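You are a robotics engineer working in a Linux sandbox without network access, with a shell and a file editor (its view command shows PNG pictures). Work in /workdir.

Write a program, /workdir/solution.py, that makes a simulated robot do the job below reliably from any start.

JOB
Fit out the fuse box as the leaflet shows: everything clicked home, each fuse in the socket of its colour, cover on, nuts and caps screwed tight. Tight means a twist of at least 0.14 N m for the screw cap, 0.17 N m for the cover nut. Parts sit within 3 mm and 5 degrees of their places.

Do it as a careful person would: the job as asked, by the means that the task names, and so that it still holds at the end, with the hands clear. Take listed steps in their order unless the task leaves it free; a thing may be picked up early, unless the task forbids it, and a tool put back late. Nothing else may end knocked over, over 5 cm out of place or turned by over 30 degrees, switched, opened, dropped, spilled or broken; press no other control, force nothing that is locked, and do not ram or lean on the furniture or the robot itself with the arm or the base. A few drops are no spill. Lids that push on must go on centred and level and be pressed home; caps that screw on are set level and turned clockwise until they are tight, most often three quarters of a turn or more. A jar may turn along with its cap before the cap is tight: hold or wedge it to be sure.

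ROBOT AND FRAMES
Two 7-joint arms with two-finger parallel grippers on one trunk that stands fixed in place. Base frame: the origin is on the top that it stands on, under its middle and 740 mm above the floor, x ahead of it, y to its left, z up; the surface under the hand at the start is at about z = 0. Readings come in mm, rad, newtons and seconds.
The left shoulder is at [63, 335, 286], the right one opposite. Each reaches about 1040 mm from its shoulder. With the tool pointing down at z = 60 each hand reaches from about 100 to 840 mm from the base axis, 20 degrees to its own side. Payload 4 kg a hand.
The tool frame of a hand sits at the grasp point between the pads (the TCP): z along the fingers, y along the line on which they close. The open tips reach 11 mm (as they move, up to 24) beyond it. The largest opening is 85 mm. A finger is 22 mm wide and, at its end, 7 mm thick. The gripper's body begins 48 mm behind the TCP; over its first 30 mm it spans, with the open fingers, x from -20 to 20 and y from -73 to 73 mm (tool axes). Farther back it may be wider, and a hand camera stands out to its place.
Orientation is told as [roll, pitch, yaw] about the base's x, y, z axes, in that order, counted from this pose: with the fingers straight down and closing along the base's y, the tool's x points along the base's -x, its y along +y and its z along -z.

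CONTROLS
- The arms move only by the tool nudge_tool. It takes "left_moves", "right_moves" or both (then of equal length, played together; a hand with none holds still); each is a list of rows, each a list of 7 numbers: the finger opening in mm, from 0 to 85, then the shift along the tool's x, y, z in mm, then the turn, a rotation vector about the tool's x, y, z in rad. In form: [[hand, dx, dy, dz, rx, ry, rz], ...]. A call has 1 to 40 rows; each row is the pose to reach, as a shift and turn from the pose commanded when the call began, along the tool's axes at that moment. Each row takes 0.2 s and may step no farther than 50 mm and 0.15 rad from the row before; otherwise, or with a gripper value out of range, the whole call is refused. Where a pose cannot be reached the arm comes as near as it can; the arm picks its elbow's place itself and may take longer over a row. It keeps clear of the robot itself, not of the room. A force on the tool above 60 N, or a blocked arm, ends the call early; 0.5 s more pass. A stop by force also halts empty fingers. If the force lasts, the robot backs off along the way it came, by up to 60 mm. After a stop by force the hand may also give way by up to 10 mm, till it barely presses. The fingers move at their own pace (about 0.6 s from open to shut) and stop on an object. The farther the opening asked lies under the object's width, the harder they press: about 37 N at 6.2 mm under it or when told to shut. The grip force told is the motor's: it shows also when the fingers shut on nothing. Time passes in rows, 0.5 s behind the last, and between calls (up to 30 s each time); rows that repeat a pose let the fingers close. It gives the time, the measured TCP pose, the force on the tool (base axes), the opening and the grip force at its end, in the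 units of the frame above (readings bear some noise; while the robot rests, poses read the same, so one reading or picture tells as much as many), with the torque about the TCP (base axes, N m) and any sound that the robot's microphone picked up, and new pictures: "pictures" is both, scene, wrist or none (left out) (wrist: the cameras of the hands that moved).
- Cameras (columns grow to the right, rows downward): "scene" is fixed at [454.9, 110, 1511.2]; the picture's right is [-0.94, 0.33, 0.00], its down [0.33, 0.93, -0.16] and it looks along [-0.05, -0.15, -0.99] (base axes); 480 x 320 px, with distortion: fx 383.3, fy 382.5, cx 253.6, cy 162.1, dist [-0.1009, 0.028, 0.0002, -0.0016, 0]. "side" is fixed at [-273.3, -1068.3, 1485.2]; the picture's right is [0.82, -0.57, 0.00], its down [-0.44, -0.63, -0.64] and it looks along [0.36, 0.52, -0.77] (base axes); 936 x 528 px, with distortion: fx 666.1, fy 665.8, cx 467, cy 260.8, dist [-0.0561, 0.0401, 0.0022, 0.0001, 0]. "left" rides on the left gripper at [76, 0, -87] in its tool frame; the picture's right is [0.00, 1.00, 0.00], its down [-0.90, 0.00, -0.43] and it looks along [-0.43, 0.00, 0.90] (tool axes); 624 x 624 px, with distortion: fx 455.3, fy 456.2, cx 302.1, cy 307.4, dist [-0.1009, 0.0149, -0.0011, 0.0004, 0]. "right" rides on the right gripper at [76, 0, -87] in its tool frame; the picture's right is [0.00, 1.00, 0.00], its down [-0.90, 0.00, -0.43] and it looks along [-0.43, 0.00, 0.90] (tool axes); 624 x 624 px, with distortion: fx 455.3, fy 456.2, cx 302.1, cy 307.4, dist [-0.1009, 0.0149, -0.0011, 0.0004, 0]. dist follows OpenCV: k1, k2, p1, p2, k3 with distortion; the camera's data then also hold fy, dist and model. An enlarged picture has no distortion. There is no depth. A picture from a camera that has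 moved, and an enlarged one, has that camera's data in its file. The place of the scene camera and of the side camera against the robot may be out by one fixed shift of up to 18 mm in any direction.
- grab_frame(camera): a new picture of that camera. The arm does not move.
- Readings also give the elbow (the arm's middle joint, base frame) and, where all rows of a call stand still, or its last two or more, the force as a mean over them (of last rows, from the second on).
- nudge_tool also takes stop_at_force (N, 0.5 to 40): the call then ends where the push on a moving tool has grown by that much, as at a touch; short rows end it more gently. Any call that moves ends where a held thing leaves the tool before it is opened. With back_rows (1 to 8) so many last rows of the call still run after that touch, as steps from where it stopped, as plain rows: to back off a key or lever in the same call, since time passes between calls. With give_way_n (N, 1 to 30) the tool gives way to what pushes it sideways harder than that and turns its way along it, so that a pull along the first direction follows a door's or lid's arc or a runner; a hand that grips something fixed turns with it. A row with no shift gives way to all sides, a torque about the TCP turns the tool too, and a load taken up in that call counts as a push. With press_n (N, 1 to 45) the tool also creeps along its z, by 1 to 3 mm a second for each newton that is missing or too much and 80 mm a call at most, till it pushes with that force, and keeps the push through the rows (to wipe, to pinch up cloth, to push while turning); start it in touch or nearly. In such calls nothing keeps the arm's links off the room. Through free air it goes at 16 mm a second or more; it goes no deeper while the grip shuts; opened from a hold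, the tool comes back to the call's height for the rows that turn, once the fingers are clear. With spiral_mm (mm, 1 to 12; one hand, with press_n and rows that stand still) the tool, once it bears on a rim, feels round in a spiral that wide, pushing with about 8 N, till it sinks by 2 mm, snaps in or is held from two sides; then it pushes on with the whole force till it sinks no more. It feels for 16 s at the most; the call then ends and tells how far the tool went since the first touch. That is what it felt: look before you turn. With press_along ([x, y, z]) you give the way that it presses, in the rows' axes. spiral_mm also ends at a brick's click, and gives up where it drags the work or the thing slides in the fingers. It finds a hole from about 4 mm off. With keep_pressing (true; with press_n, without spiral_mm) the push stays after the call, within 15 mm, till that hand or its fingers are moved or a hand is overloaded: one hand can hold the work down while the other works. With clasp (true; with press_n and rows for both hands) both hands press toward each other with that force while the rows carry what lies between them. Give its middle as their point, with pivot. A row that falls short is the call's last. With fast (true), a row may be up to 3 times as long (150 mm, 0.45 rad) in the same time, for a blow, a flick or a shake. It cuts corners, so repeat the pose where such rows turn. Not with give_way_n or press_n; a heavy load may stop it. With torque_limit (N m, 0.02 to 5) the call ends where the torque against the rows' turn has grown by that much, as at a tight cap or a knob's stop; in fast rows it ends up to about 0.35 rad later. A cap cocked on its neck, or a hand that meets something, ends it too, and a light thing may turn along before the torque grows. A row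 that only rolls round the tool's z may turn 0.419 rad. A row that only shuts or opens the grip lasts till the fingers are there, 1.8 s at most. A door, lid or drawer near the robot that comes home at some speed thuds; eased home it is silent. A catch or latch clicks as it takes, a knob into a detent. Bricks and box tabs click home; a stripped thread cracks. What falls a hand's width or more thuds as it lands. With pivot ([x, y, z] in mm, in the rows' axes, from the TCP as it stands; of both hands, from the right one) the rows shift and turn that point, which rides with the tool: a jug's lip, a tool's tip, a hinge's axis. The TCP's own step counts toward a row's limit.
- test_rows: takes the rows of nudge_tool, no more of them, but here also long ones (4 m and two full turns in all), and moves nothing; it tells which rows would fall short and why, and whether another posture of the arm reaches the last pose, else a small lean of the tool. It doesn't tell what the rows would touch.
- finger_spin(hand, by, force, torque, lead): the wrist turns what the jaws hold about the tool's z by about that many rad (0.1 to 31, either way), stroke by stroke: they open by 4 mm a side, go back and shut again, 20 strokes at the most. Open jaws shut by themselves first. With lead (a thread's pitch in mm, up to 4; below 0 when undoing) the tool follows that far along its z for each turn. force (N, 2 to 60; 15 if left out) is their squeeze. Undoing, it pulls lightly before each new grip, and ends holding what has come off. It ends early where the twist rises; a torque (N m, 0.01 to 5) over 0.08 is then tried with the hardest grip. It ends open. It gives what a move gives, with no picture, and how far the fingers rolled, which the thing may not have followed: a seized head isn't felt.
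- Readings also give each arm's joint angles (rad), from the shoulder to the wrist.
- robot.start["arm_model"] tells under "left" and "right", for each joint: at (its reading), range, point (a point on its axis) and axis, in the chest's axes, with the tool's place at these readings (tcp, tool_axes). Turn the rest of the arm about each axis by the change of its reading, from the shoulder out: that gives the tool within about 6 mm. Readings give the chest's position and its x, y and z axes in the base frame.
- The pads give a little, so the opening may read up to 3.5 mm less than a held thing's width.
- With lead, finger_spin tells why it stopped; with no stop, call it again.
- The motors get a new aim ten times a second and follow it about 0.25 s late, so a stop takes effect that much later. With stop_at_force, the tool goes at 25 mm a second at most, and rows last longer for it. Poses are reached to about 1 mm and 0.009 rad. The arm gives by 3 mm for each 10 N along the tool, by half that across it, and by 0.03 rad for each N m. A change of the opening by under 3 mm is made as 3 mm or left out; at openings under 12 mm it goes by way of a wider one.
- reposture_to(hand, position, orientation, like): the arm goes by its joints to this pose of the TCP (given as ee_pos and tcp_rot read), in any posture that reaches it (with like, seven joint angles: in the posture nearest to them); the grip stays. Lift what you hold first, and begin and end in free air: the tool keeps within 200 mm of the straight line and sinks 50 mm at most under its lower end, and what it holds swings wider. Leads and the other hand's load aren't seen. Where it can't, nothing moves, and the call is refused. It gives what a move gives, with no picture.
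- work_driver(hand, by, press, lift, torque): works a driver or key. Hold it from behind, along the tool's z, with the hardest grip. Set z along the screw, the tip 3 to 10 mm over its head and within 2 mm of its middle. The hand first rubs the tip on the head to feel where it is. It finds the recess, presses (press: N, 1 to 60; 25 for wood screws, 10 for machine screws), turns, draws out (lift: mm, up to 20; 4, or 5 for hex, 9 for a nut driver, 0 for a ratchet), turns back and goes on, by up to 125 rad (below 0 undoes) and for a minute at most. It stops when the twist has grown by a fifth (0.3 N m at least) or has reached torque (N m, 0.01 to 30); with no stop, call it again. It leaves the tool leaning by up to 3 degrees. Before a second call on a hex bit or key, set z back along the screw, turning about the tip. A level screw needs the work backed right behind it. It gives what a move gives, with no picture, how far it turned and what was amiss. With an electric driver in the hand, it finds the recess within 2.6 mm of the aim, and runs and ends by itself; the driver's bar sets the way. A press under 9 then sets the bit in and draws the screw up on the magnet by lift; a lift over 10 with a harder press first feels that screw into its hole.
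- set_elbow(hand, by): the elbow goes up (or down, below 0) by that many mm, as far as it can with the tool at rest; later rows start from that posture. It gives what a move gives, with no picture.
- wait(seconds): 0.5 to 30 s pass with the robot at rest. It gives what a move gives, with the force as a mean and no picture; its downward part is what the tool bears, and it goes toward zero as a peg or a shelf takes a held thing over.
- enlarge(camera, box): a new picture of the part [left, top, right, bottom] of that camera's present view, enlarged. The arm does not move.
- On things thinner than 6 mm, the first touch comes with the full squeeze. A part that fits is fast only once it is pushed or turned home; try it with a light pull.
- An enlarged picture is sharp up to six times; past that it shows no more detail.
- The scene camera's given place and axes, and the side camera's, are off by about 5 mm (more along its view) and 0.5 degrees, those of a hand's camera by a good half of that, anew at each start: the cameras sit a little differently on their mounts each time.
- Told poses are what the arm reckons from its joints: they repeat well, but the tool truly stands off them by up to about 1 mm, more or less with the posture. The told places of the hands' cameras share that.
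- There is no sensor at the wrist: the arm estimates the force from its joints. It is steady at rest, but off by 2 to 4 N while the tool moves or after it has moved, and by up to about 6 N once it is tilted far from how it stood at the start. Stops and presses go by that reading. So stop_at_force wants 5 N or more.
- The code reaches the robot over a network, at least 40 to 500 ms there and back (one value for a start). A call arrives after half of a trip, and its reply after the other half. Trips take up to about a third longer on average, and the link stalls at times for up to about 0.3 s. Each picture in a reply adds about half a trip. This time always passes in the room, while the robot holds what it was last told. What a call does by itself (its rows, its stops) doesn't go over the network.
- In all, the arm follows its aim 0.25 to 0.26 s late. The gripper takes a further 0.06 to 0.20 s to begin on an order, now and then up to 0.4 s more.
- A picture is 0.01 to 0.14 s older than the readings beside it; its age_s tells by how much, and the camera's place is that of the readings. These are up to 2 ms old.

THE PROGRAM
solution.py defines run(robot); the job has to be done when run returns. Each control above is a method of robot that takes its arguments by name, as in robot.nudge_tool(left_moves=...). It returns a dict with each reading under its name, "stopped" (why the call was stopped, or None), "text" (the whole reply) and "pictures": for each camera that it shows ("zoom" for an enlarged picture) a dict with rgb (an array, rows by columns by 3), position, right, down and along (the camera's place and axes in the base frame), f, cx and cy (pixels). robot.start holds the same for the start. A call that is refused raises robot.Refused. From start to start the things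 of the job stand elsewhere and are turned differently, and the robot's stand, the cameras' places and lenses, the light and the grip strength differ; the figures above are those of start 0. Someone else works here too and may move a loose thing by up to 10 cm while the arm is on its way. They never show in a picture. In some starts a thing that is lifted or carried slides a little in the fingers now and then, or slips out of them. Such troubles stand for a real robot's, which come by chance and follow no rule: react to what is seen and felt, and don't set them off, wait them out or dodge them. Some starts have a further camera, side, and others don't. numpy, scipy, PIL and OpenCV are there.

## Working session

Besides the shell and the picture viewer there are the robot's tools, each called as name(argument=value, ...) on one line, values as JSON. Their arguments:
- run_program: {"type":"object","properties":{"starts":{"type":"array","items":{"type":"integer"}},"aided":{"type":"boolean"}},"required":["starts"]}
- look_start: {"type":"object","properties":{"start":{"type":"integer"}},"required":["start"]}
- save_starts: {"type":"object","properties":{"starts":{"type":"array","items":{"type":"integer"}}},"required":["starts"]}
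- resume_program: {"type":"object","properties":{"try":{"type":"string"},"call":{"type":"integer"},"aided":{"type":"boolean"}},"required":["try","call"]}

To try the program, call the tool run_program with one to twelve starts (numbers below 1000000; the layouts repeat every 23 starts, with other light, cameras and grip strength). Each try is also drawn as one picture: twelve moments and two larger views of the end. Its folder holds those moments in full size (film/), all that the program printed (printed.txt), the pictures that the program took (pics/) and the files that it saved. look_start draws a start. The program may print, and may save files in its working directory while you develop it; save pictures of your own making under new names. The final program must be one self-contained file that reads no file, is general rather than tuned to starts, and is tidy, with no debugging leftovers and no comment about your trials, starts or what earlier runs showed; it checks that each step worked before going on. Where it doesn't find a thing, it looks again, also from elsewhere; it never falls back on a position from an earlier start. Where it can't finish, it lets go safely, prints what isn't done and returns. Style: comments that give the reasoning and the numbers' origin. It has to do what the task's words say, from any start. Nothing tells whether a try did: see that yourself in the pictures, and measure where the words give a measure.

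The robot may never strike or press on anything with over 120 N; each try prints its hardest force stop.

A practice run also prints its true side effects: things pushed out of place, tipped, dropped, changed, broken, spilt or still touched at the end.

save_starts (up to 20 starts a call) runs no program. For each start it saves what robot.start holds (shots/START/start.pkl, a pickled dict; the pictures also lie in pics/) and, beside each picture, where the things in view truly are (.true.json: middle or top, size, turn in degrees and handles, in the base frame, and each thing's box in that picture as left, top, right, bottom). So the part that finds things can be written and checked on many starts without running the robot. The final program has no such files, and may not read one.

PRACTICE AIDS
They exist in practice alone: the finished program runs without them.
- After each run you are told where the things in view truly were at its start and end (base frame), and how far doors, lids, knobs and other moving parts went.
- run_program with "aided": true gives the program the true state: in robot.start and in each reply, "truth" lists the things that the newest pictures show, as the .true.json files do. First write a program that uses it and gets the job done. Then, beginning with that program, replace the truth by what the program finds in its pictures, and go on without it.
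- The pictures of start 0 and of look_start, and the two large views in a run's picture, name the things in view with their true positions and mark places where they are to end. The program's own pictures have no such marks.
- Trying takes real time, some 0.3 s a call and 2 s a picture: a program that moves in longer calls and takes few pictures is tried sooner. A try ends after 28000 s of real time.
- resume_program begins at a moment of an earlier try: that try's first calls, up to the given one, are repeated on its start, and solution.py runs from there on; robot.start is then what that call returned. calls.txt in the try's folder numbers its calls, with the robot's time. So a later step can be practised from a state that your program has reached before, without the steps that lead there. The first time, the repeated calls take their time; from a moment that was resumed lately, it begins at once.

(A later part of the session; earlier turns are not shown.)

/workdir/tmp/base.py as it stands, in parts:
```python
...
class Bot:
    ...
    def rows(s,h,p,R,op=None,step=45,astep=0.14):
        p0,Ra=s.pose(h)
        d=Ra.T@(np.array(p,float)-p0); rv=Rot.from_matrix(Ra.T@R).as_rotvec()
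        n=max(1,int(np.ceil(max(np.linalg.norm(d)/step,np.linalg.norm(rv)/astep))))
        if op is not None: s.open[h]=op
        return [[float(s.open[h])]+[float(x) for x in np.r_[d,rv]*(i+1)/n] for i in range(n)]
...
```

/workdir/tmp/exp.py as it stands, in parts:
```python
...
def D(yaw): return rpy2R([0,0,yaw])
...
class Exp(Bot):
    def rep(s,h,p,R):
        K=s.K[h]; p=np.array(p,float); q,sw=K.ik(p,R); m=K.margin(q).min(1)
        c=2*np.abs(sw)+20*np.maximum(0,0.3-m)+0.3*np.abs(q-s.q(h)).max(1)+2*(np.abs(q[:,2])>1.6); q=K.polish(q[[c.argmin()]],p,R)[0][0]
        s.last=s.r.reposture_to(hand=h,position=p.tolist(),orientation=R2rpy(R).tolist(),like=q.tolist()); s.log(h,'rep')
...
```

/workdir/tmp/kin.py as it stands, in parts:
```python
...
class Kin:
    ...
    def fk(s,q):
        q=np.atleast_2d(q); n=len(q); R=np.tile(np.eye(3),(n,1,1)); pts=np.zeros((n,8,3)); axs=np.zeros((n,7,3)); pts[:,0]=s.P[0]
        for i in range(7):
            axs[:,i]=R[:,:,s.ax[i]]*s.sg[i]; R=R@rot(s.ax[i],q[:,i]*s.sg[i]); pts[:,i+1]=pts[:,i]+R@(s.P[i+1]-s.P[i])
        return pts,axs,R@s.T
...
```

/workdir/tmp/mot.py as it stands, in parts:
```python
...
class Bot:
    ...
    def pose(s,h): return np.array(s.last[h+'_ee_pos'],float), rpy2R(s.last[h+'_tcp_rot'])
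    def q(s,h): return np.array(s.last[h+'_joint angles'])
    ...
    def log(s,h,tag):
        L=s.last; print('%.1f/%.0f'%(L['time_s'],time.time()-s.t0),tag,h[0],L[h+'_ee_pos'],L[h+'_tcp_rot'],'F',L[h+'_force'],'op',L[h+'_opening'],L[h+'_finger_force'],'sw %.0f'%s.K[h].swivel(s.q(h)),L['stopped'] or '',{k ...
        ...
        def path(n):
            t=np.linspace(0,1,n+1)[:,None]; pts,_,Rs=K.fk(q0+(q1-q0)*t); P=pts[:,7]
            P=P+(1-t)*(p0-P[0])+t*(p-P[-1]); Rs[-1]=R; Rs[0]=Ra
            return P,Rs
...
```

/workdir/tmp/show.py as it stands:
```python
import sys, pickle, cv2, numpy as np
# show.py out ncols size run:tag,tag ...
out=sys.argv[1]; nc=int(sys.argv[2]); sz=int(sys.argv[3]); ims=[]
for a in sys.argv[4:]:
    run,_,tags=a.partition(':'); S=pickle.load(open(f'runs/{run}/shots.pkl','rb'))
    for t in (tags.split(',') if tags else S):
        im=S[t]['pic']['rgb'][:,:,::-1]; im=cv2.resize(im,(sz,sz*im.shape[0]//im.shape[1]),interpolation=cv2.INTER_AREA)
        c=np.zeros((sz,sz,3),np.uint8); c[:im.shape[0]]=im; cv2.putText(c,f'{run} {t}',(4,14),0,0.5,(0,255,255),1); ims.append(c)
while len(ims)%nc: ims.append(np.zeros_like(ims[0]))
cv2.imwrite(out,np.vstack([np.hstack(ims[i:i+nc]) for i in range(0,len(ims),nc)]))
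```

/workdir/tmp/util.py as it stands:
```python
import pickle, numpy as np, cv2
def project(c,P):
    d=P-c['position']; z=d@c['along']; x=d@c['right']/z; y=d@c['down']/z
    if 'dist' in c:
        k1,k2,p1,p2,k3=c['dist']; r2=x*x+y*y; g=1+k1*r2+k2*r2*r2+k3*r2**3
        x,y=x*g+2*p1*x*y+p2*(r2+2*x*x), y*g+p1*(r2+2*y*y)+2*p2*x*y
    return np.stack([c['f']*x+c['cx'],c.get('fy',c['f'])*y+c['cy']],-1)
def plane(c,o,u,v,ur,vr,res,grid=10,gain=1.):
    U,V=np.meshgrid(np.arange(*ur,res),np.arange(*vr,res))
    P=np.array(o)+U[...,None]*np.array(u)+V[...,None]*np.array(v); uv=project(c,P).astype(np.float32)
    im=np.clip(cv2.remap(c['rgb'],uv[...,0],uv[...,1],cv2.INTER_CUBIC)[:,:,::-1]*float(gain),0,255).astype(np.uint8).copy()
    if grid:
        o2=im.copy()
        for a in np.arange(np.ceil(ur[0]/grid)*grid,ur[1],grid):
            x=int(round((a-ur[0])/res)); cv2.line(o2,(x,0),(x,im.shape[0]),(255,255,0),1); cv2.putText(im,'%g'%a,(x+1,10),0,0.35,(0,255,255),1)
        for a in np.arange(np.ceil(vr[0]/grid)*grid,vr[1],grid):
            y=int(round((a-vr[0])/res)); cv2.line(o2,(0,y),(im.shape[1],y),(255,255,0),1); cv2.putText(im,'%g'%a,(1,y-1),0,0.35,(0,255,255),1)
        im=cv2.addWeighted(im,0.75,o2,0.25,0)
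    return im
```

run_program(starts=[0])

```text
start 0: the program ran to its end; ended at 55 s after 16 calls; force stops 0; side effects: none; picture: runs/012_start0/film.png
truly, at the start (base frame, mm): bottle fuse middle [518.0, -553.0, 25.0], turned -115.0 degrees; bottle fuse middle [341.0, -336.0, 25.0], turned 7.0 degrees; bottle fuse middle [427.0, -522.0, 25.0], turned 135.0 degrees; bottle fuse middle [226.0, -461.0, 25.0], turned 143.0 degrees; fuse box cover middle [380.0, 267.0, 35.0], turned -90.0 degrees; screw cap middle [534.0, -198.0, 17.0], turned 4.0 degrees; screw cap middle [304.0, -253.0, 17.0], turned 141.0 degrees; screw cap middle [375.0, -271.0, 17.0], turned 158.0 degrees; screw cap middle [517.0, -368.0, 17.0], turned -155.0 degrees; main switch middle [325.0, -406.0, 38.0], turned -105.0 degrees; earth-leakage breaker middle [337.0, -534.0, 18.0], turned 85.0 degrees; staircase timer middle [677.0, -311.0, 18.0], turned -161.0 degrees; bell transformer middle [182.0, -281.0, 18.0], turned -60.0 degrees; neutral bar middle [194.0, -160.0, 7.0], turned -126.0 degrees; earth bar middle [205.0, -51.0, 7.0], turned -73.0 degrees; cable grommet middle [129.0, 8.0, 13.0], turned -136.0 degrees
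truly, at the end (base frame, mm): bottle fuse middle [518.0, -553.0, 25.0], turned -115.0 degrees; bottle fuse middle [341.0, -336.0, 25.0], turned 7.0 degrees; bottle fuse middle [427.0, -522.0, 25.0], turned 135.0 degrees; bottle fuse middle [226.0, -461.0, 25.0], turned 143.0 degrees; fuse box cover middle [380.0, 267.0, 35.0], turned -90.0 degrees; screw cap middle [534.0, -198.0, 17.0], turned 4.0 degrees; screw cap middle [304.0, -253.0, 17.0], turned 141.0 degrees; screw cap middle [375.0, -271.0, 17.0], turned 158.0 degrees; screw cap middle [517.0, -368.0, 17.0], turned -155.0 degrees; main switch middle [325.0, -406.0, 38.0], turned -105.0 degrees; earth-leakage breaker middle [337.0, -534.0, 18.0], turned 85.0 degrees; staircase timer middle [677.0, -311.0, 18.0], turned -161.0 degrees; bell transformer middle [182.0, -281.0, 18.0], turned -60.0 degrees; neutral bar middle [194.0, -160.0, 7.0], turned -126.0 degrees; earth bar middle [205.0, -51.0, 7.0], turned -73.0 degrees; cable grommet middle [129.0, 8.0, 13.0], turned -136.0 degrees
6.4/4 rep l [380.2, 299.9, 300.3] [-0.001, -0.003, 2.497] F [1.4, -3.5, 0.6] op 85.2 0.1 sw -1  
13.9/11 rep r [451.9, -372.0, 133.2] [0.007, -0.756, -1.225] F [-2.9, -1.2, 2.0] op 85.2 0.0 sw 0  
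18.9/16 rep r [504.3, -516.1, 161.7] [0.0, -0.054, -1.222] F [-1.3, -0.4, 1.1] op 85.2 0.1 sw 21  
skip cap_lo
20.8/18 rep r [482.4, -348.1, 153.9] [-0.005, -0.058, -0.522] F [-1.5, -0.9, 0.9] op 85.2 0.0 sw 21  
25.9/23 rep r [499.3, -371.9, 131.2] [0.002, -0.66, 0.332] F [0.0, -0.5, 1.3] op 85.2 0.0 sw 1  
32.0/29 rep r [219.7, -435.9, 159.4] [0.0, -0.455, 1.743] F [1.3, 0.2, 1.0] op 85.2 0.1 sw 0  
36.6/34 rep r [353.4, -346.5, 131.0] [0.0, -0.656, -1.656] F [-3.3, 0.3, 2.1] op 85.2 0.0 sw 2  
44.6/41 rep r [379.9, -480.0, 300.5] [0.002, 0.005, 0.804] F [-0.4, 0.6, 0.8] op 85.2 0.1 sw 1  
skip grom_lo
skip nut_lo
54.2/49 rep l [211.8, -11.9, 143.6] [0.0, -0.059, -1.745] F [0.0, -2.0, 1.7] op 85.2 0.1 sw -1  
skip wide
```

```bash
cd /workdir && python3 tmp/show.py tmp/m.png 4 390 012_start0
```

```text
(no output)
```

View /workdir/tmp/m.png

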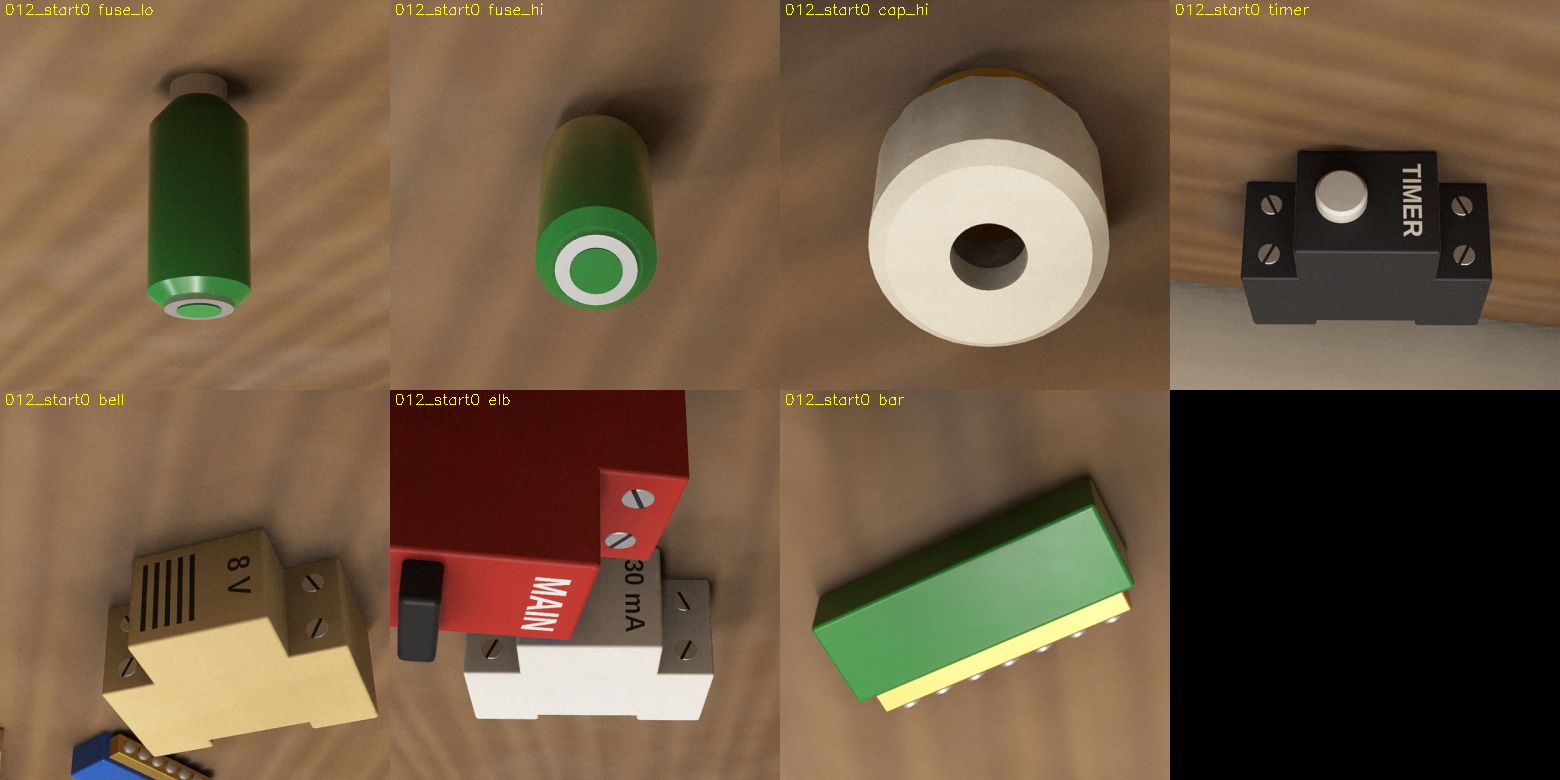

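```bash
cd /workdir && cat > tmp/e5.py <<'EOF'
def run(robot):
    b=Exp(robot); h='right'
    b.rep('left',[380,300,300],D(2.5))
    p=np.array([400,-100,260.]); R=D(2.6); b.rep(h,p,R); C=[p,R]
    def err(tag):
        m,Rm=b.pose(h); e=m-C[0]; print('%.1f'%b.last['time_s'],tag,e,Rot.from_matrix(Rm@C[1].T).as_rotvec()*1000,b.last[h+'_force']); return e
    def go(d,n=1,hold=0,**k):
        d=np.array(d,float); r=R.T@d; rows=[[85]+(r*(i+1)/n).tolist()+[0,0,0] for i in range(n)]
        b.last=robot.nudge_tool(right_moves=rows+rows[-1:]*hold,**k); C[0]=C[0]+d; return err('go %s hold %d %s'%(d,hold,k or ''))
    err('rep'); go([0,0,0]); go([0,0,0],hold=3)
    go([0,0,-60],2); go([0,0,0]); go([0,0,0],hold=3)
    for i in range(4): go([0,0,-6])
    for i in range(3): go([0,0,-6],3,stop_at_force=6)
    go([0,0,60],2)
    for d in([.5,0,0],[.5,0,0],[0,.5,0],[0,.5,0],[-.5,-.5,0],[-.5,-.5,0],[2,1,0],[-2,-1,0]): go(d)
    for d in([20,10,-20],[-20,-10,-20],[0,0,40]):
        go(d); goal=C[0].copy()
        for i in range(3):
            m=b.pose(h)[0]; go(np.r_[(goal-m)[:2],-3]); print('   off goal',(b.pose(h)[0]-goal)[:2])
    for a in(-2.,2.):
        n=5; b.last=robot.nudge_tool(right_moves=[[85,0,0,0,0,0,a*(i+1)/n] for i in range(n)]); print(b.last['time_s'],b.q(h),b.last['stopped'])
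    print(b.last['text'])
EOF
cat tmp/kin.py tmp/mot.py tmp/exp.py tmp/e5.py > solution.py
```

```text
(no output)
```

run_program(starts=[0])

```text
start 0: the program ran to its end; ended at 48 s after 37 calls; force stops 0; side effects: none; picture: runs/013_start0/film.png
truly, at the start (base frame, mm): bottle fuse middle [518.0, -553.0, 25.0], turned -115.0 degrees; bottle fuse middle [341.0, -336.0, 25.0], turned 7.0 degrees; bottle fuse middle [427.0, -522.0, 25.0], turned 135.0 degrees; bottle fuse middle [226.0, -461.0, 25.0], turned 143.0 degrees; fuse box cover middle [380.0, 267.0, 35.0], turned -90.0 degrees; screw cap middle [534.0, -198.0, 17.0], turned 4.0 degrees; screw cap middle [304.0, -253.0, 17.0], turned 141.0 degrees; screw cap middle [375.0, -271.0, 17.0], turned 158.0 degrees; screw cap middle [517.0, -368.0, 17.0], turned -155.0 degrees; main switch middle [325.0, -406.0, 38.0], turned -105.0 degrees; earth-leakage breaker middle [337.0, -534.0, 18.0], turned 85.0 degrees; staircase timer middle [677.0, -311.0, 18.0], turned -161.0 degrees; bell transformer middle [182.0, -281.0, 18.0], turned -60.0 degrees; neutral bar middle [194.0, -160.0, 7.0], turned -126.0 degrees; earth bar middle [205.0, -51.0, 7.0], turned -73.0 degrees; cable grommet middle [129.0, 8.0, 13.0], turned -136.0 degrees
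truly, at the end (base frame, mm): bottle fuse middle [518.0, -553.0, 25.0], turned -115.0 degrees; bottle fuse middle [341.0, -336.0, 25.0], turned 7.0 degrees; bottle fuse middle [427.0, -522.0, 25.0], turned 135.0 degrees; bottle fuse middle [226.0, -461.0, 25.0], turned 143.0 degrees; fuse box cover middle [380.0, 267.0, 35.0], turned -90.0 degrees; screw cap middle [534.0, -198.0, 17.0], turned 4.0 degrees; screw cap middle [304.0, -253.0, 17.0], turned 141.0 degrees; screw cap middle [375.0, -271.0, 17.0], turned 158.0 degrees; screw cap middle [517.0, -368.0, 17.0], turned -155.0 degrees; main switch middle [325.0, -406.0, 38.0], turned -105.0 degrees; earth-leakage breaker middle [337.0, -534.0, 18.0], turned 85.0 degrees; staircase timer middle [677.0, -311.0, 18.0], turned -161.0 degrees; bell transformer middle [182.0, -281.0, 18.0], turned -60.0 degrees; neutral bar middle [194.0, -160.0, 7.0], turned -126.0 degrees; earth bar middle [205.0, -51.0, 7.0], turned -73.0 degrees; cable grommet middle [129.0, 8.0, 13.0], turned -136.0 degrees
-0.2 -0.5] [-2.57  1.55  1.  ] [-1.1, 0.3, 1.3]
30.4 go [-0.5 -0.5  0. ] hold 0  [-0.4  0.8 -0.6] [-2.57  1.55  1.  ] [-1.1, 0.2, 1.3]
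31.3 go [-0.5 -0.5  0. ] hold 0  [ 0.1 -0.1 -0.3] [-2.57  1.55  1.  ] [-0.6, 0.4, 1.3]
32.2 go [2. 1. 0.] hold 0  [-0.5 -0.1 -0.4] [-2.57  1.55  1.  ] [-0.8, 0.1, 1.2]
33.1 go [-2. -1.  0.] hold 0  [ 0.3  0.5 -0.2] [-2.57  1.55  1.  ] [-0.7, -0.2, 1.1]
33.9 go [ 20.  10. -20.] hold 0  [ 0.3  0.1 -0.2] [-4.29  2.58  1.  ] [-0.6, 0.2, 1.3]
34.8 go [-0.3 -0.1 -3. ] hold 0  [0.3 0.7 0.2] [-2.57  1.55  1.  ] [-0.3, 0.1, 1.9]
   off goal [0.  0.6]
35.7 go [ 0.  -0.6 -3. ] hold 0  [-0.4 -0.2  0.2] [-2.57  1.55  1.  ] [-0.7, 0.6, 1.9]
   off goal [-0.7 -0.9]
36.5 go [ 0.7  0.9 -3. ] hold 0  [-0.6  0.1  0. ] [-2.57  1.55  1.  ] [-0.6, 0.7, 1.8]
   off goal [-0.2  0.3]
37.4 go [-20. -10. -20.] hold 0  [0.1 0.3 0.2] [-2.57  1.55  1.  ] [-1.2, -0.7, 1.7]
38.3 go [-0.1 -0.3 -3. ] hold 0  [-0.2 -0.3 -0.1] [-4.29  2.58  1.  ] [-0.9, -0.1, 1.9]
   off goal [-0.3 -0.6]
39.2 go [ 0.3  0.6 -3. ] hold 0  [-0.2 -0.  -0.1] [-4.29  2.58  1.  ] [-1.1, -0.3, 2.3]
   off goal [0.  0.3]
40.0 go [ 0.  -0.3 -3. ] hold 0  [ 0.2  0.3 -0.1] [-2.57  1.55  1.  ] [-1.0, 0.0, 2.2]
   off goal [0.4 0.3]
40.9 go [ 0.  0. 40.] hold 0  [-0.2 -0.4  0.1] [-2.74 -0.68  1.  ] [-1.0, -0.7, 0.9]
41.8 go [ 0.2  0.4 -3. ] hold 0  [ 0.   0.1 -0.7] [-4.29  2.58  1.  ] [-1.2, -0.6, 1.2]
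   off goal [0.2 0.5]
42.7 go [-0.2 -0.5 -3. ] hold 0  [0.2 0.4 0.4] [-2.57  1.55  1.  ] [-1.3, -0.6, 1.3]
   off goal [0.2 0.3]
43.6 go [-0.2 -0.3 -3. ] hold 0  [ 0.2 -0.3 -0.1] [-2.57  1.55  1.  ] [-1.7, -0.1, 1.4]
   off goal [ 0.  -0.7]
45.8 [-0.21  0.87 -1.47  1.78  0.9   1.36 -0.  ] None
47.8 [ 0.59  0.36 -0.01  1.81 -0.    0.97 -1.13] None
time_s: 47.8
left_ee_pos: [380.5, 300.0, 300.0]
left_tcp_rot: [-0.003, 0.0, 2.497]
left_force: [0.7, -3.9, -0.3]
left_wrist_torque: [0.44, 0.09, 0.0]
left_opening: 85.2
left_finger_force: 0.0
left_joint angles: [0.164, 0.051, 0.075, 1.833, -0.002, 1.258, 0.557]
left_elbow: [82.1, 332.1, 706.1]
right_ee_pos: [399.8, -100.2, 191.6]
right_tcp_rot: [-0.004, -0.002, 2.597]
right_force: [-1.2, 0.0, 1.1]
right_wrist_torque: [-0.07, -0.17, -0.08]
right_opening: 85.2
right_finger_force: 0.1
right_joint angles: [0.586, 0.365, -0.005, 1.806, -0.002, 0.967, -1.133]
right_elbow: [188.1, -250.8, 678.8]
right joints allow a turn about the tool's z of: [3.142, -5.411]
chest position: [0.1, 0.1, 285.9]
chest axes: [[1.0, 0.0, 0.0], [0.0, 1.0, 0.0], [0.0, 0.0, 1.0]]
```

```bash
cd /workdir && head -24 runs/013_start0/printed.txt
```

```text
6.4/5 rep l [380.4, 300.2, 300.1] [-0.003, 0.002, 2.497] F [0.8, -3.7, -0.2] op 85.2 0.1 sw -1  
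11.9/10 rep r [400.2, -99.9, 260.4] [0.003, 0.0, 2.602] F [-0.6, -0.4, 1.9] op 85.2 0.0 sw 1  
11.9 rep [0.2 0.1 0.4] [-2.57  1.54  2.  ] [-0.6, -0.4, 1.9]
12.8 go [0. 0. 0.] hold 0  [ 0.2 -0.1  0.2] [-2.57  1.55  1.  ] [-0.4, -0.4, 1.8]
14.3 go [0. 0. 0.] hold 3  [ 0.2 -0.1  0.2] [-2.57  1.55  1.  ] [-0.5, -0.5, 1.9]
15.3 go [  0.   0. -60.] hold 0  [-0.5 -0.2  0.1] [-2.57  1.55  1.  ] [-0.3, -0.5, 1.8]
16.2 go [0. 0. 0.] hold 0  [-0.5  0.3 -0.1] [-2.57  1.55  1.  ] [-0.4, -0.4, 1.6]
17.7 go [0. 0. 0.] hold 3  [-0.5  0.3 -0.1] [-2.57  1.55  1.  ] [-0.5, -0.5, 1.6]
18.6 go [ 0.  0. -6.] hold 0  [-0.2  0.6  0.2] [-2.57  1.55  1.  ] [-0.9, -1.1, 1.4]
19.4 go [ 0.  0. -6.] hold 0  [-0.1 -0.4 -0.1] [-2.57  1.55  1.  ] [-1.5, -1.0, 1.5]
20.3 go [ 0.  0. -6.] hold 0  [ 0.  -0.1 -0.3] [-2.57  1.55  1.  ] [-2.0, -0.4, 1.1]
21.2 go [ 0.  0. -6.] hold 0  [ 0.4 -0.1  0.2] [-2.57  1.55  1.  ] [-1.9, -0.1, 0.8]
22.4 go [ 0.  0. -6.] hold 0 {'stop_at_force': 6} [ 0.2 -0.1 -0.4] [-2.57  1.55  1.  ] [-1.6, 0.2, 1.3]
23.7 go [ 0.  0. -6.] hold 0 {'stop_at_force': 6} [ 0.1 -0.3 -0.6] [-4.29  2.58  1.  ] [-1.6, 0.4, 1.5]
25.0 go [ 0.  0. -6.] hold 0 {'stop_at_force': 6} [-0.4  0.6  0.3] [-2.57  1.55  1.  ] [-0.9, 0.5, 1.0]
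26.1 go [ 0.  0. 60.] hold 0  [-0.1  0.   0.5] [-2.74 -0.68  1.  ] [-1.3, 0.9, 0.9]
26.9 go [0.5 0.  0. ] hold 0  [-0.7  0.1 -0.5] [-2.57  1.55  1.  ] [-1.2, 0.8, 1.3]
27.8 go [0.5 0.  0. ] hold 0  [ 0.  -0.3 -0.5] [-2.57  1.55  1.  ] [-1.1, 0.6, 1.3]
28.7 go [0.  0.5 0. ] hold 0  [ 0.2  0.3 -0.5] [-2.57  1.55  1.  ] [-1.1, 0.5, 1.4]
29.6 go [0.  0.5 0. ] hold 0  [ 0.2 -0.2 -0.5] [-2.57  1.55  1.  ] [-1.1, 0.3, 1.3]
30.4 go [-0.5 -0.5  0. ] hold 0  [-0.4  0.8 -0.6] [-2.57  1.55  1.  ] [-1.1, 0.2, 1.3]
31.3 go [-0.5 -0.5  0. ] hold 0  [ 0.1 -0.1 -0.3] [-2.57  1.55  1.  ] [-0.6, 0.4, 1.3]
32.2 go [2. 1. 0.] hold 0  [-0.5 -0.1 -0.4] [-2.57  1.55  1.  ] [-0.8, 0.1, 1.2]
33.1 go [-2. -1.  0.] hold 0  [ 0.3  0.5 -0.2] [-2.57  1.55  1.  ] [-0.7, -0.2, 1.1]
```

```bash
cd /workdir && python3 - <<'EOF'
import pickle,numpy as np,sys
sys.path.insert(0,'tmp')
from kin import *
np.set_printoptions(precision=2,suppress=True,linewidth=170)
st=pickle.load(open('shots/0/start.pkl','rb')); K={h:Kin(st,h) for h in('left','right')}
S=pickle.load(open('runs/010_start0/shots.pkl','rb'))
for t,s in list(S.items())[11:34]:
    c=s['pic']; p,R=s['pose']; C=np.c_[c['right'],c['down'],c['along']]
    print(t.ljust(12),R.T@(c['position']-p),p-K[s['hand']].fk(s['q'])[0][0,7],(R.T@C)[:,2]*1000,c['age_s'])
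print({k:v for k,v in c.items() if k!='rgb'})
print(st['pictures'].keys())
EOF
```

```text
main_pre     [ 74.35   0.02 -86.45] [-0.54  0.35 -0.37] [-432.02   -0.69  901.86] 0.036
main_grip    [ 74.47  -0.11 -86.23] [-0.54 -0.19  0.  ] [-433.38   -0.71  901.22] 0.041
main_lift    [ 74.49   0.09 -86.6 ] [-0.49  0.58 -0.23] [-431.82   -1.53  901.93] 0.027
main_hover   [ 74.76  -0.91 -86.28] [-0.26 -0.5  -0.22] [-432.3    -1.63  901.81] 0.021
main_in      [ 74.73  -0.56 -86.43] [-0.9  -0.48 -0.17] [-431.72   -0.52  902.06] 0.038
main_done    [ 74.5   -0.74 -86.5 ] [ 0.37 -0.21  0.13] [-432.5    -0.92  901.7 ] 0.052
fuse_pre     [ 74.63  -0.31 -86.35] [-0.56  0.03 -0.15] [-431.99   -1.34  901.87] 0.025
fuse_grip    [ 74.71  -0.44 -86.48] [-0.46  0.19 -0.43] [-432.42   -2.42  901.69] 0.038
fuse_lift    [ 74.67  -0.52 -86.45] [ 0.07  0.04 -0.12] [-433.1    -0.61  901.44] 0.047
fuse_hover   [ 74.5   -0.82 -86.3 ] [-0.46 -0.03 -0.4 ] [-431.8    -2.11  902.  ] 0.048
fuse_in      [ 74.56  -0.54 -86.58] [-0.06  0.11 -0.31] [-432.11   -1.82  901.81] 0.021
fuse_done    [ 74.58  -0.53 -86.48] [-0.12  0.56  0.69] [-432.6    -2.1   901.58] 0.053
cover_pre    [ 76.03   0.89 -86.35] [ 0.01 -0.86 -0.39] [-429.09    0.71  903.36] 0.031
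cover_grip   [ 75.94   0.78 -86.92] [-0.33 -0.56 -0.49] [-427.53    0.8   903.98] 0.053
cover_lift   [ 76.07   0.74 -86.46] [ 0.44 -0.32 -0.09] [-429.51    0.44  903.08] 0.036
cover_hover  [ 76.21   0.58 -86.7 ] [ 0.17  0.03 -0.05] [-428.7     1.61  903.5 ] 0.028
cover_in     [ 76.1    0.89 -87.  ] [ 0.15  0.14 -0.09] [-428.7     1.36  903.5 ] 0.039
cover_done   [ 76.     0.67 -86.6 ] [ 0.41 -0.3   0.01] [-428.1     1.26  903.8 ] 0.046
nut_pre      [ 76.05   0.54 -86.6 ] [-0.09  0.41 -0.33] [-427.89    0.64  903.82] 0.028
nut_grip     [ 76.12   0.74 -86.37] [-0.31  0.1  -0.21] [-428.86    1.19  903.42] 0.039
nut_lift     [ 76.13   0.37 -86.55] [-0.64 -0.04 -0.11] [-428.89    2.05  903.36] 0.035
nut_hover    [ 75.79   0.51 -86.74] [-0.62 -0.15 -0.28] [-430.5     2.    902.64] 0.045
nut_in       [ 75.7    0.42 -86.65] [-0.28  0.23 -0.34] [-429.79    0.9   902.97] 0.051
{'position': array([448.2,  23.1, 192.3]), 'right': array([-0.68, -0.74,  0.01]), 'down': array([-0.66,  0.61,  0.43]), 'along': array([-0.32,  0.29, -0.9 ]), 'f': 455.3, 'cx': 302.1, 'cy': 307.4, 'fy': 456.2, 'dist': array([-0.1 ,  0.01, -0.  ,  0.  ,  0.  ]), 'model': 'radial', 'age_s': 0.051}
dict_keys(['scene', 'right', 'left', 'side'])
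```

```bash
cd /workdir && python3 - <<'EOF'
import pickle,json,numpy as np,cv2,sys
sys.path.insert(0,'tmp')
from util import project
ims=[]
for n in range(23):
    st=pickle.load(open(f'shots/{n}/start.pkl','rb'))
    print(n,st['left_ee_pos'],st['right_ee_pos'],st['left_tcp_rot'],st['right_tcp_rot'],st['chest position'],'side' in st['pictures'])
    for h in('left','right'):
        im=cv2.resize(st['pictures'][h]['rgb'][:,:,::-1],(195,195),interpolation=cv2.INTER_AREA); cv2.putText(im,f'{n}{h[0]}',(2,12),0,.45,(0,255,255)); ims.append(im)
ims+=[ims[0]*0]*2
cv2.imwrite('tmp/m.png',np.vstack([np.hstack(ims[i:i+8]) for i in range(0,48,8)]))
EOF
```

```text
0 [456.6, 57.1, 384.9] [427.8, -395.7, 337.4] [0.0, 0.0, 0.0] [0.0, 0.0, 0.0] [0.1, 0.1, 285.9] True
1 [403.3, 221.3, 334.4] [493.6, -229.6, 310.5] [0.0, -0.002, 0.0] [0.0, -0.004, -0.004] [-0.1, 0.0, 285.6] True
2 [444.0, 313.5, 370.6] [431.6, -158.5, 312.4] [0.0, -0.002, 0.0] [0.0, 0.0, 0.0] [0.1, -0.2, 285.7] True
3 [499.6, 213.3, 281.0] [505.4, -200.1, 279.0] [0.0, -0.002, 0.0] [0.0, -0.002, 0.0] [-0.2, 0.1, 285.9] True
4 [417.1, 193.5, 324.1] [367.9, -81.0, 333.5] [0.0, 0.0, 0.0] [0.0, 0.0, -0.002] [0.1, 0.1, 285.7] True
5 [429.7, 452.7, 313.3] [375.8, 14.7, 341.9] [0.0, 0.0, 0.0] [0.0, 0.0, 0.0] [0.1, -0.0, 285.9] True
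6 [498.0, 476.4, 289.9] [375.7, -20.2, 291.8] [0.0, 0.0, 0.0] [0.0, 0.0, 0.0] [0.1, -0.1, 285.8] True
7 [457.3, 47.0, 385.1] [439.1, -321.2, 333.7] [0.0, 0.0, 0.002] [0.003, -0.002, -0.004] [-0.1, 0.1, 285.8] True
8 [429.4, 165.2, 314.3] [434.0, -151.9, 294.6] [0.0, 0.0, 0.0] [0.0, 0.0, 0.0] [0.0, 0.1, 285.8] True
9 [458.8, -29.5, 384.9] [388.3, -595.3, 303.4] [0.0, 0.0, 0.0] [0.0, 0.0, 0.002] [-0.0, -0.0, 285.8] True
10 [480.0, 255.1, 299.5] [451.6, -86.7, 316.3] [0.0, 0.0, 0.0] [0.0, 0.0, 0.0] [-0.0, 0.0, 285.7] True
11 [452.2, -83.6, 311.8] [457.1, -559.9, 294.2] [0.002, 0.0, -0.002] [0.0, -0.002, -0.002] [-0.0, -0.2, 285.9] True
12 [439.5, 135.4, 345.3] [402.7, -220.7, 369.8] [0.0, 0.0, -0.002] [0.002, 0.0, 0.003] [0.0, -0.3, 285.9] True
13 [355.1, 125.3, 371.4] [425.6, -174.8, 355.2] [0.0, 0.0, 0.0] [0.0, -0.002, 0.0] [0.0, 0.2, 286.1] True
14 [459.1, -19.5, 379.3] [411.9, -441.6, 302.8] [0.0, 0.0, 0.0] [0.0, 0.0, 0.0] [-0.1, -0.1, 285.7] True
15 [441.2, 442.6, 356.6] [372.2, -54.1, 302.4] [0.0, 0.0, 0.002] [0.0, 0.0, 0.0] [0.2, 0.1, 285.8] True
16 [432.8, 453.8, 343.0] [451.7, 85.1, 306.8] [0.0, 0.0, 0.0] [0.002, 0.0, -0.007] [0.1, 0.0, 285.9] True
17 [437.1, 449.7, 315.4] [375.7, -20.8, 297.1] [0.0, 0.0, 0.0] [0.0, 0.0, 0.0] [0.0, 0.0, 285.8] True
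18 [350.4, 298.2, 367.8] [376.0, -12.4, 314.6] [0.0, 0.002, 0.0] [0.0, 0.0, 0.0] [0.1, 0.1, 285.9] True
19 [435.7, 145.9, 294.3] [484.0, -247.4, 306.2] [0.002, 0.002, -0.002] [0.0, -0.002, 0.0] [-0.1, 0.0, 285.8] True
20 [458.1, -28.9, 384.8] [409.6, -562.7, 371.2] [0.002, 0.002, -0.002] [0.0, 0.0, 0.0] [0.1, 0.0, 285.8] True
21 [362.1, 101.9, 347.0] [490.2, -234.1, 281.0] [0.0, 0.0, 0.0] [0.0, 0.0, 0.002] [-0.0, 0.1, 285.8] True
22 [436.3, 324.1, 371.2] [376.2, 5.3, 318.5] [0.0, 0.0, 0.002] [-0.002, 0.0, -0.002] [-0.1, -0.0, 285.7] True
```

View /workdir/tmp/m.png

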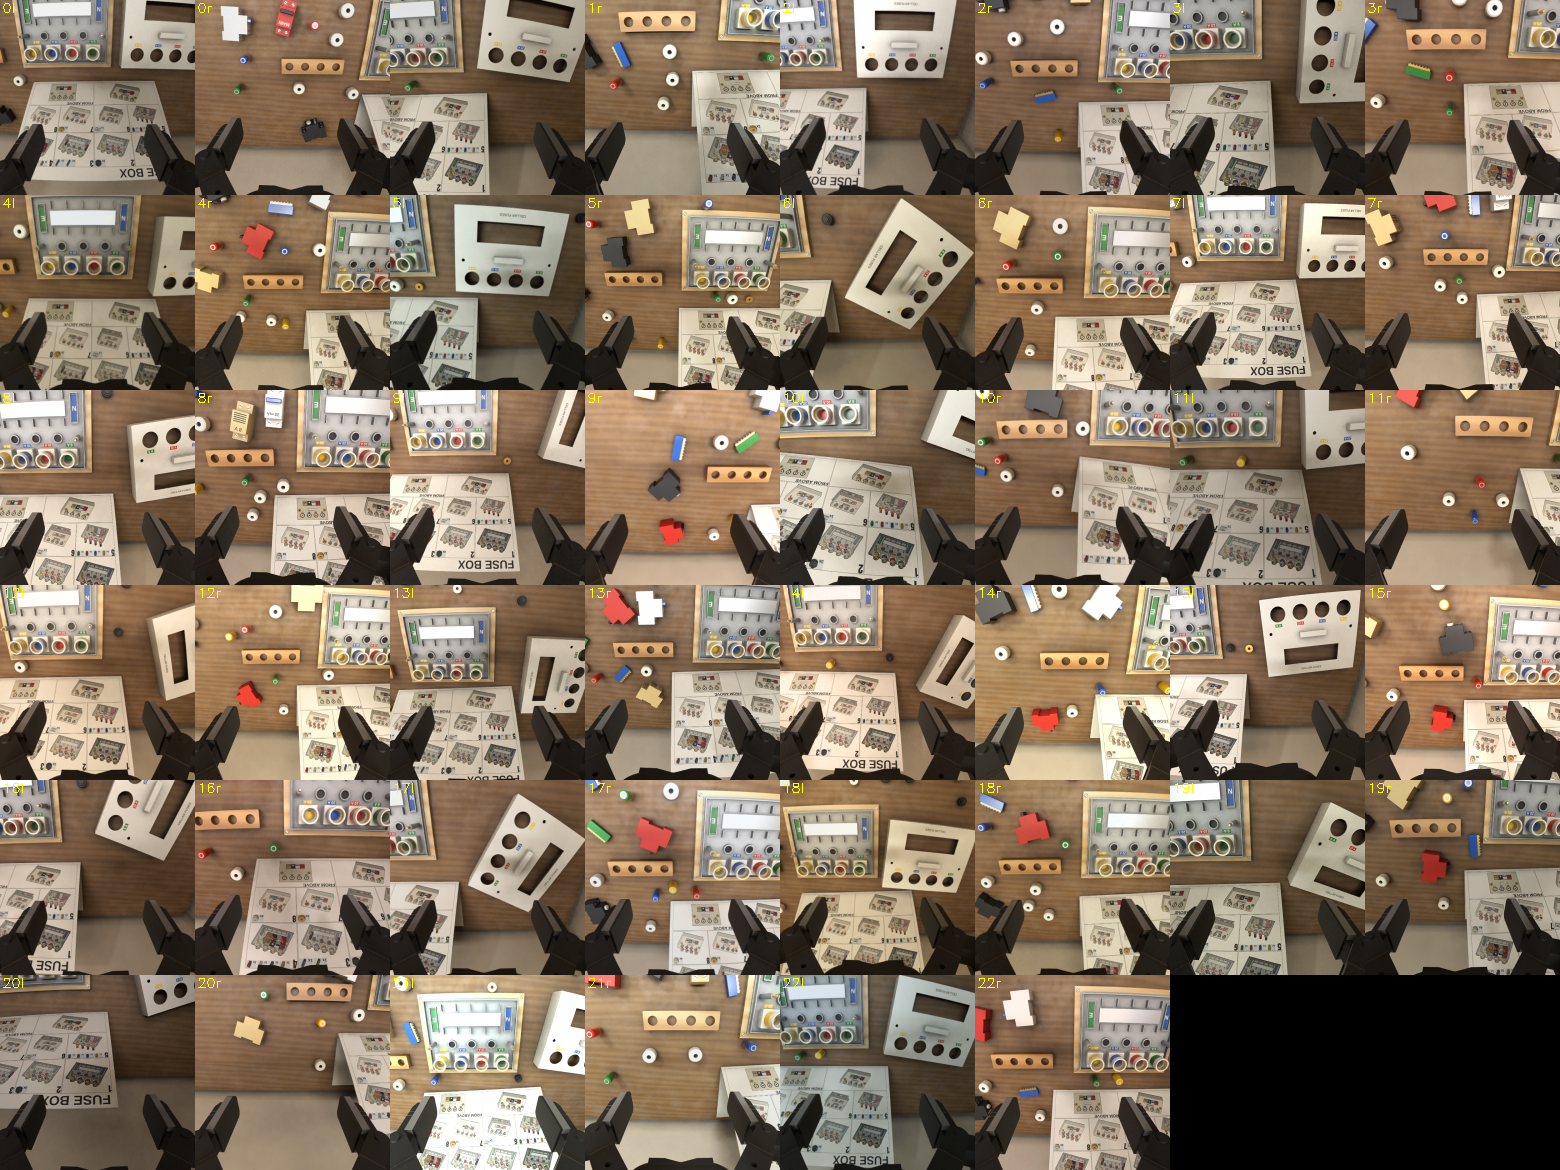

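```bash
cd /workdir && python3 -c "import matplotlib; print(matplotlib.__version__)"; cat > tmp/col.py <<'EOF'
import pickle,json,numpy as np,cv2,sys,glob
sys.path.insert(0,'tmp')
from util import project
rows=[]
for n in range(23):
    st=pickle.load(open(f'shots/{n}/start.pkl','rb')); T=json.load(open(f'shots/{n}/pics/000_left.true.json'))['things']
    for h in('left','right'):
        c=st['pictures'][h]; im=cv2.GaussianBlur(c['rgb'],(0,0),1).astype(float)+1
        a=np.log(im[...,0]/im[...,1]); b=np.log(im[...,2]/im[...,1]); l=np.log(im[...,1])
        m=(a-b>.5)&(a>.15)&(a<.6)&(b>-.8)&(l>3.4); w=np.median(im[m],0)
        fing=np.median(im[480:520,60:110].reshape(-1,3),0)
        rows.append(('wood',n,h,np.log(w[0]/w[1]),np.log(w[2]/w[1]),np.log(w[1]),m.mean(),np.percentile(a[m],[10,90])-np.log(w[0]/w[1]),np.percentile(b[m],[10,90])-np.log(w[2]/w[1])))
        for t in T:
            p=np.array(t['centre'][:2]+[t['foot_top_z'][1]])
            if t['name']=='screw cap': p[0]+=9
            if 'cover' in t['name']: p[2]=52; p[:2]+=60*np.array([np.cos(np.radians(t['yaw'])),np.sin(np.radians(t['yaw']))])
            u,v=project(c,p).round().astype(int)
            if 3<u<620 and 3<v<375:
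                x=im[v,u]; r=np.log(x/w); rows.append((t['name'],n,h,r[0]-r[1],r[2]-r[1],r[1],x.max()))
np.set_printoptions(precision=2,suppress=True,linewidth=170)
for k in sorted({r[0] for r in rows}):
    A=np.array([r[3:7] for r in rows if r[0]==k]); print(k,len(A)); 
    if 'fuse'==k[-4:]: print(A[np.argsort(np.arctan2(A[:,1],A[:,0]))][::3].T)
    else: print(np.percentile(A,[0,10,50,90,100],axis=0).T)
print(np.median([r[7] for r in rows if r[0]=='wood'],0),np.median([r[8] for r in rows if r[0]=='wood'],0))
EOF
python3 tmp/col.py
```

```text
bell transformer 9
[[ -0.28  -0.2   -0.15  -0.12  -0.12]
 [ -0.05  -0.05   0.01   0.09   0.17]
 [  0.16   0.55   0.75   0.78   0.88]
 [132.   198.4  244.   255.   255.  ]]
bottle fuse 53
[[ -0.6   -0.73  -0.85  -1.12  -1.01  -0.15  -0.08   1.14   0.95   0.37   0.04  -0.32  -0.37  -0.59  -0.71  -0.37  -0.23  -0.55]
 [ -0.02  -0.11  -0.29  -0.43  -0.44  -0.31  -0.95   0.05   0.15   0.24   0.27   0.48   0.55   0.8    0.87   0.21   0.05   0.05]
 [  0.34   0.72   0.27   0.4    0.26   1.22   0.74  -0.81  -0.53   0.08   0.49   0.37   0.53   0.12   0.04   0.8    1.07   0.49]
 [155.   119.   138.   155.   128.   187.   245.   203.   223.   206.   224.   202.   212.   186.   184.   248.   239.   171.  ]]
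cable grommet 1
[[-0.23 -0.23 -0.23 -0.23 -0.23]
 [ 0.34  0.34  0.34  0.34  0.34]
 [-0.07 -0.07 -0.07 -0.07 -0.07]
 [77.   77.   77.   77.   77.  ]]
earth bar 3
[[ -1.05  -1.01  -0.87  -0.83  -0.83]
 [ -0.44  -0.41  -0.26  -0.24  -0.24]
 [  0.31   0.32   0.37   0.48   0.51]
 [135.   145.   185.   189.8  191.  ]]
earth-leakage breaker 6
[[ -0.28  -0.27  -0.26  -0.24  -0.24]
 [  0.27   0.28   0.31   0.35   0.38]
 [  0.63   0.65   0.88   0.92   0.93]
 [241.   248.   255.5  256.   256.  ]]
fuse box cover 17
[[ -0.26  -0.25  -0.22  -0.21  -0.2 ]
 [  0.21   0.23   0.25   0.31   0.33]
 [  0.69   0.71   0.93   1.22   1.3 ]
 [172.   176.   206.   247.2  256.  ]]
main switch 7
[[  0.51   0.6    0.66   0.99   1.01]
 [  0.11   0.12   0.21   0.23   0.23]
 [ -0.63  -0.61  -0.24  -0.06  -0.05]
 [150.   186.   211.   240.2  245.  ]]
neutral bar 11
[[ -0.9   -0.88  -0.37  -0.28  -0.13]
 [  0.1    0.36   0.59   0.97   0.98]
 [ -0.12  -0.04   0.29   0.61   0.71]
 [141.   143.   223.   255.   256.  ]]
screw cap 55
[[ -0.29  -0.28  -0.27  -0.22  -0.07]
 [  0.05   0.22   0.29   0.33   0.37]
 [ -0.02   0.69   0.86   1.02   1.41]
 [120.   230.4  254.   256.   256.  ]]
staircase timer 5
[[ -0.25  -0.25  -0.23  -0.22  -0.22]
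 [  0.29   0.29   0.3    0.31   0.31]
 [ -0.5   -0.43  -0.32  -0.02   0.09]
 [ 78.    80.    98.   112.8  114.  ]]
wood 46
[[ 0.21  0.23  0.27  0.3   0.32]
 [-0.44 -0.38 -0.34 -0.31 -0.28]
 [ 3.95  4.13  4.52  4.81  4.91]
 [ 0.07  0.2   0.31  0.45  0.58]]
[-0.04  0.03] [-0.08  0.06]Traceback (most recent call last):
  File "<string>", line 1, in <module>
    import matplotlib; print(matplotlib.__version__)
    ^^^^^^^^^^^^^^^^^
ModuleNotFoundError: No module named 'matplotlib'
```

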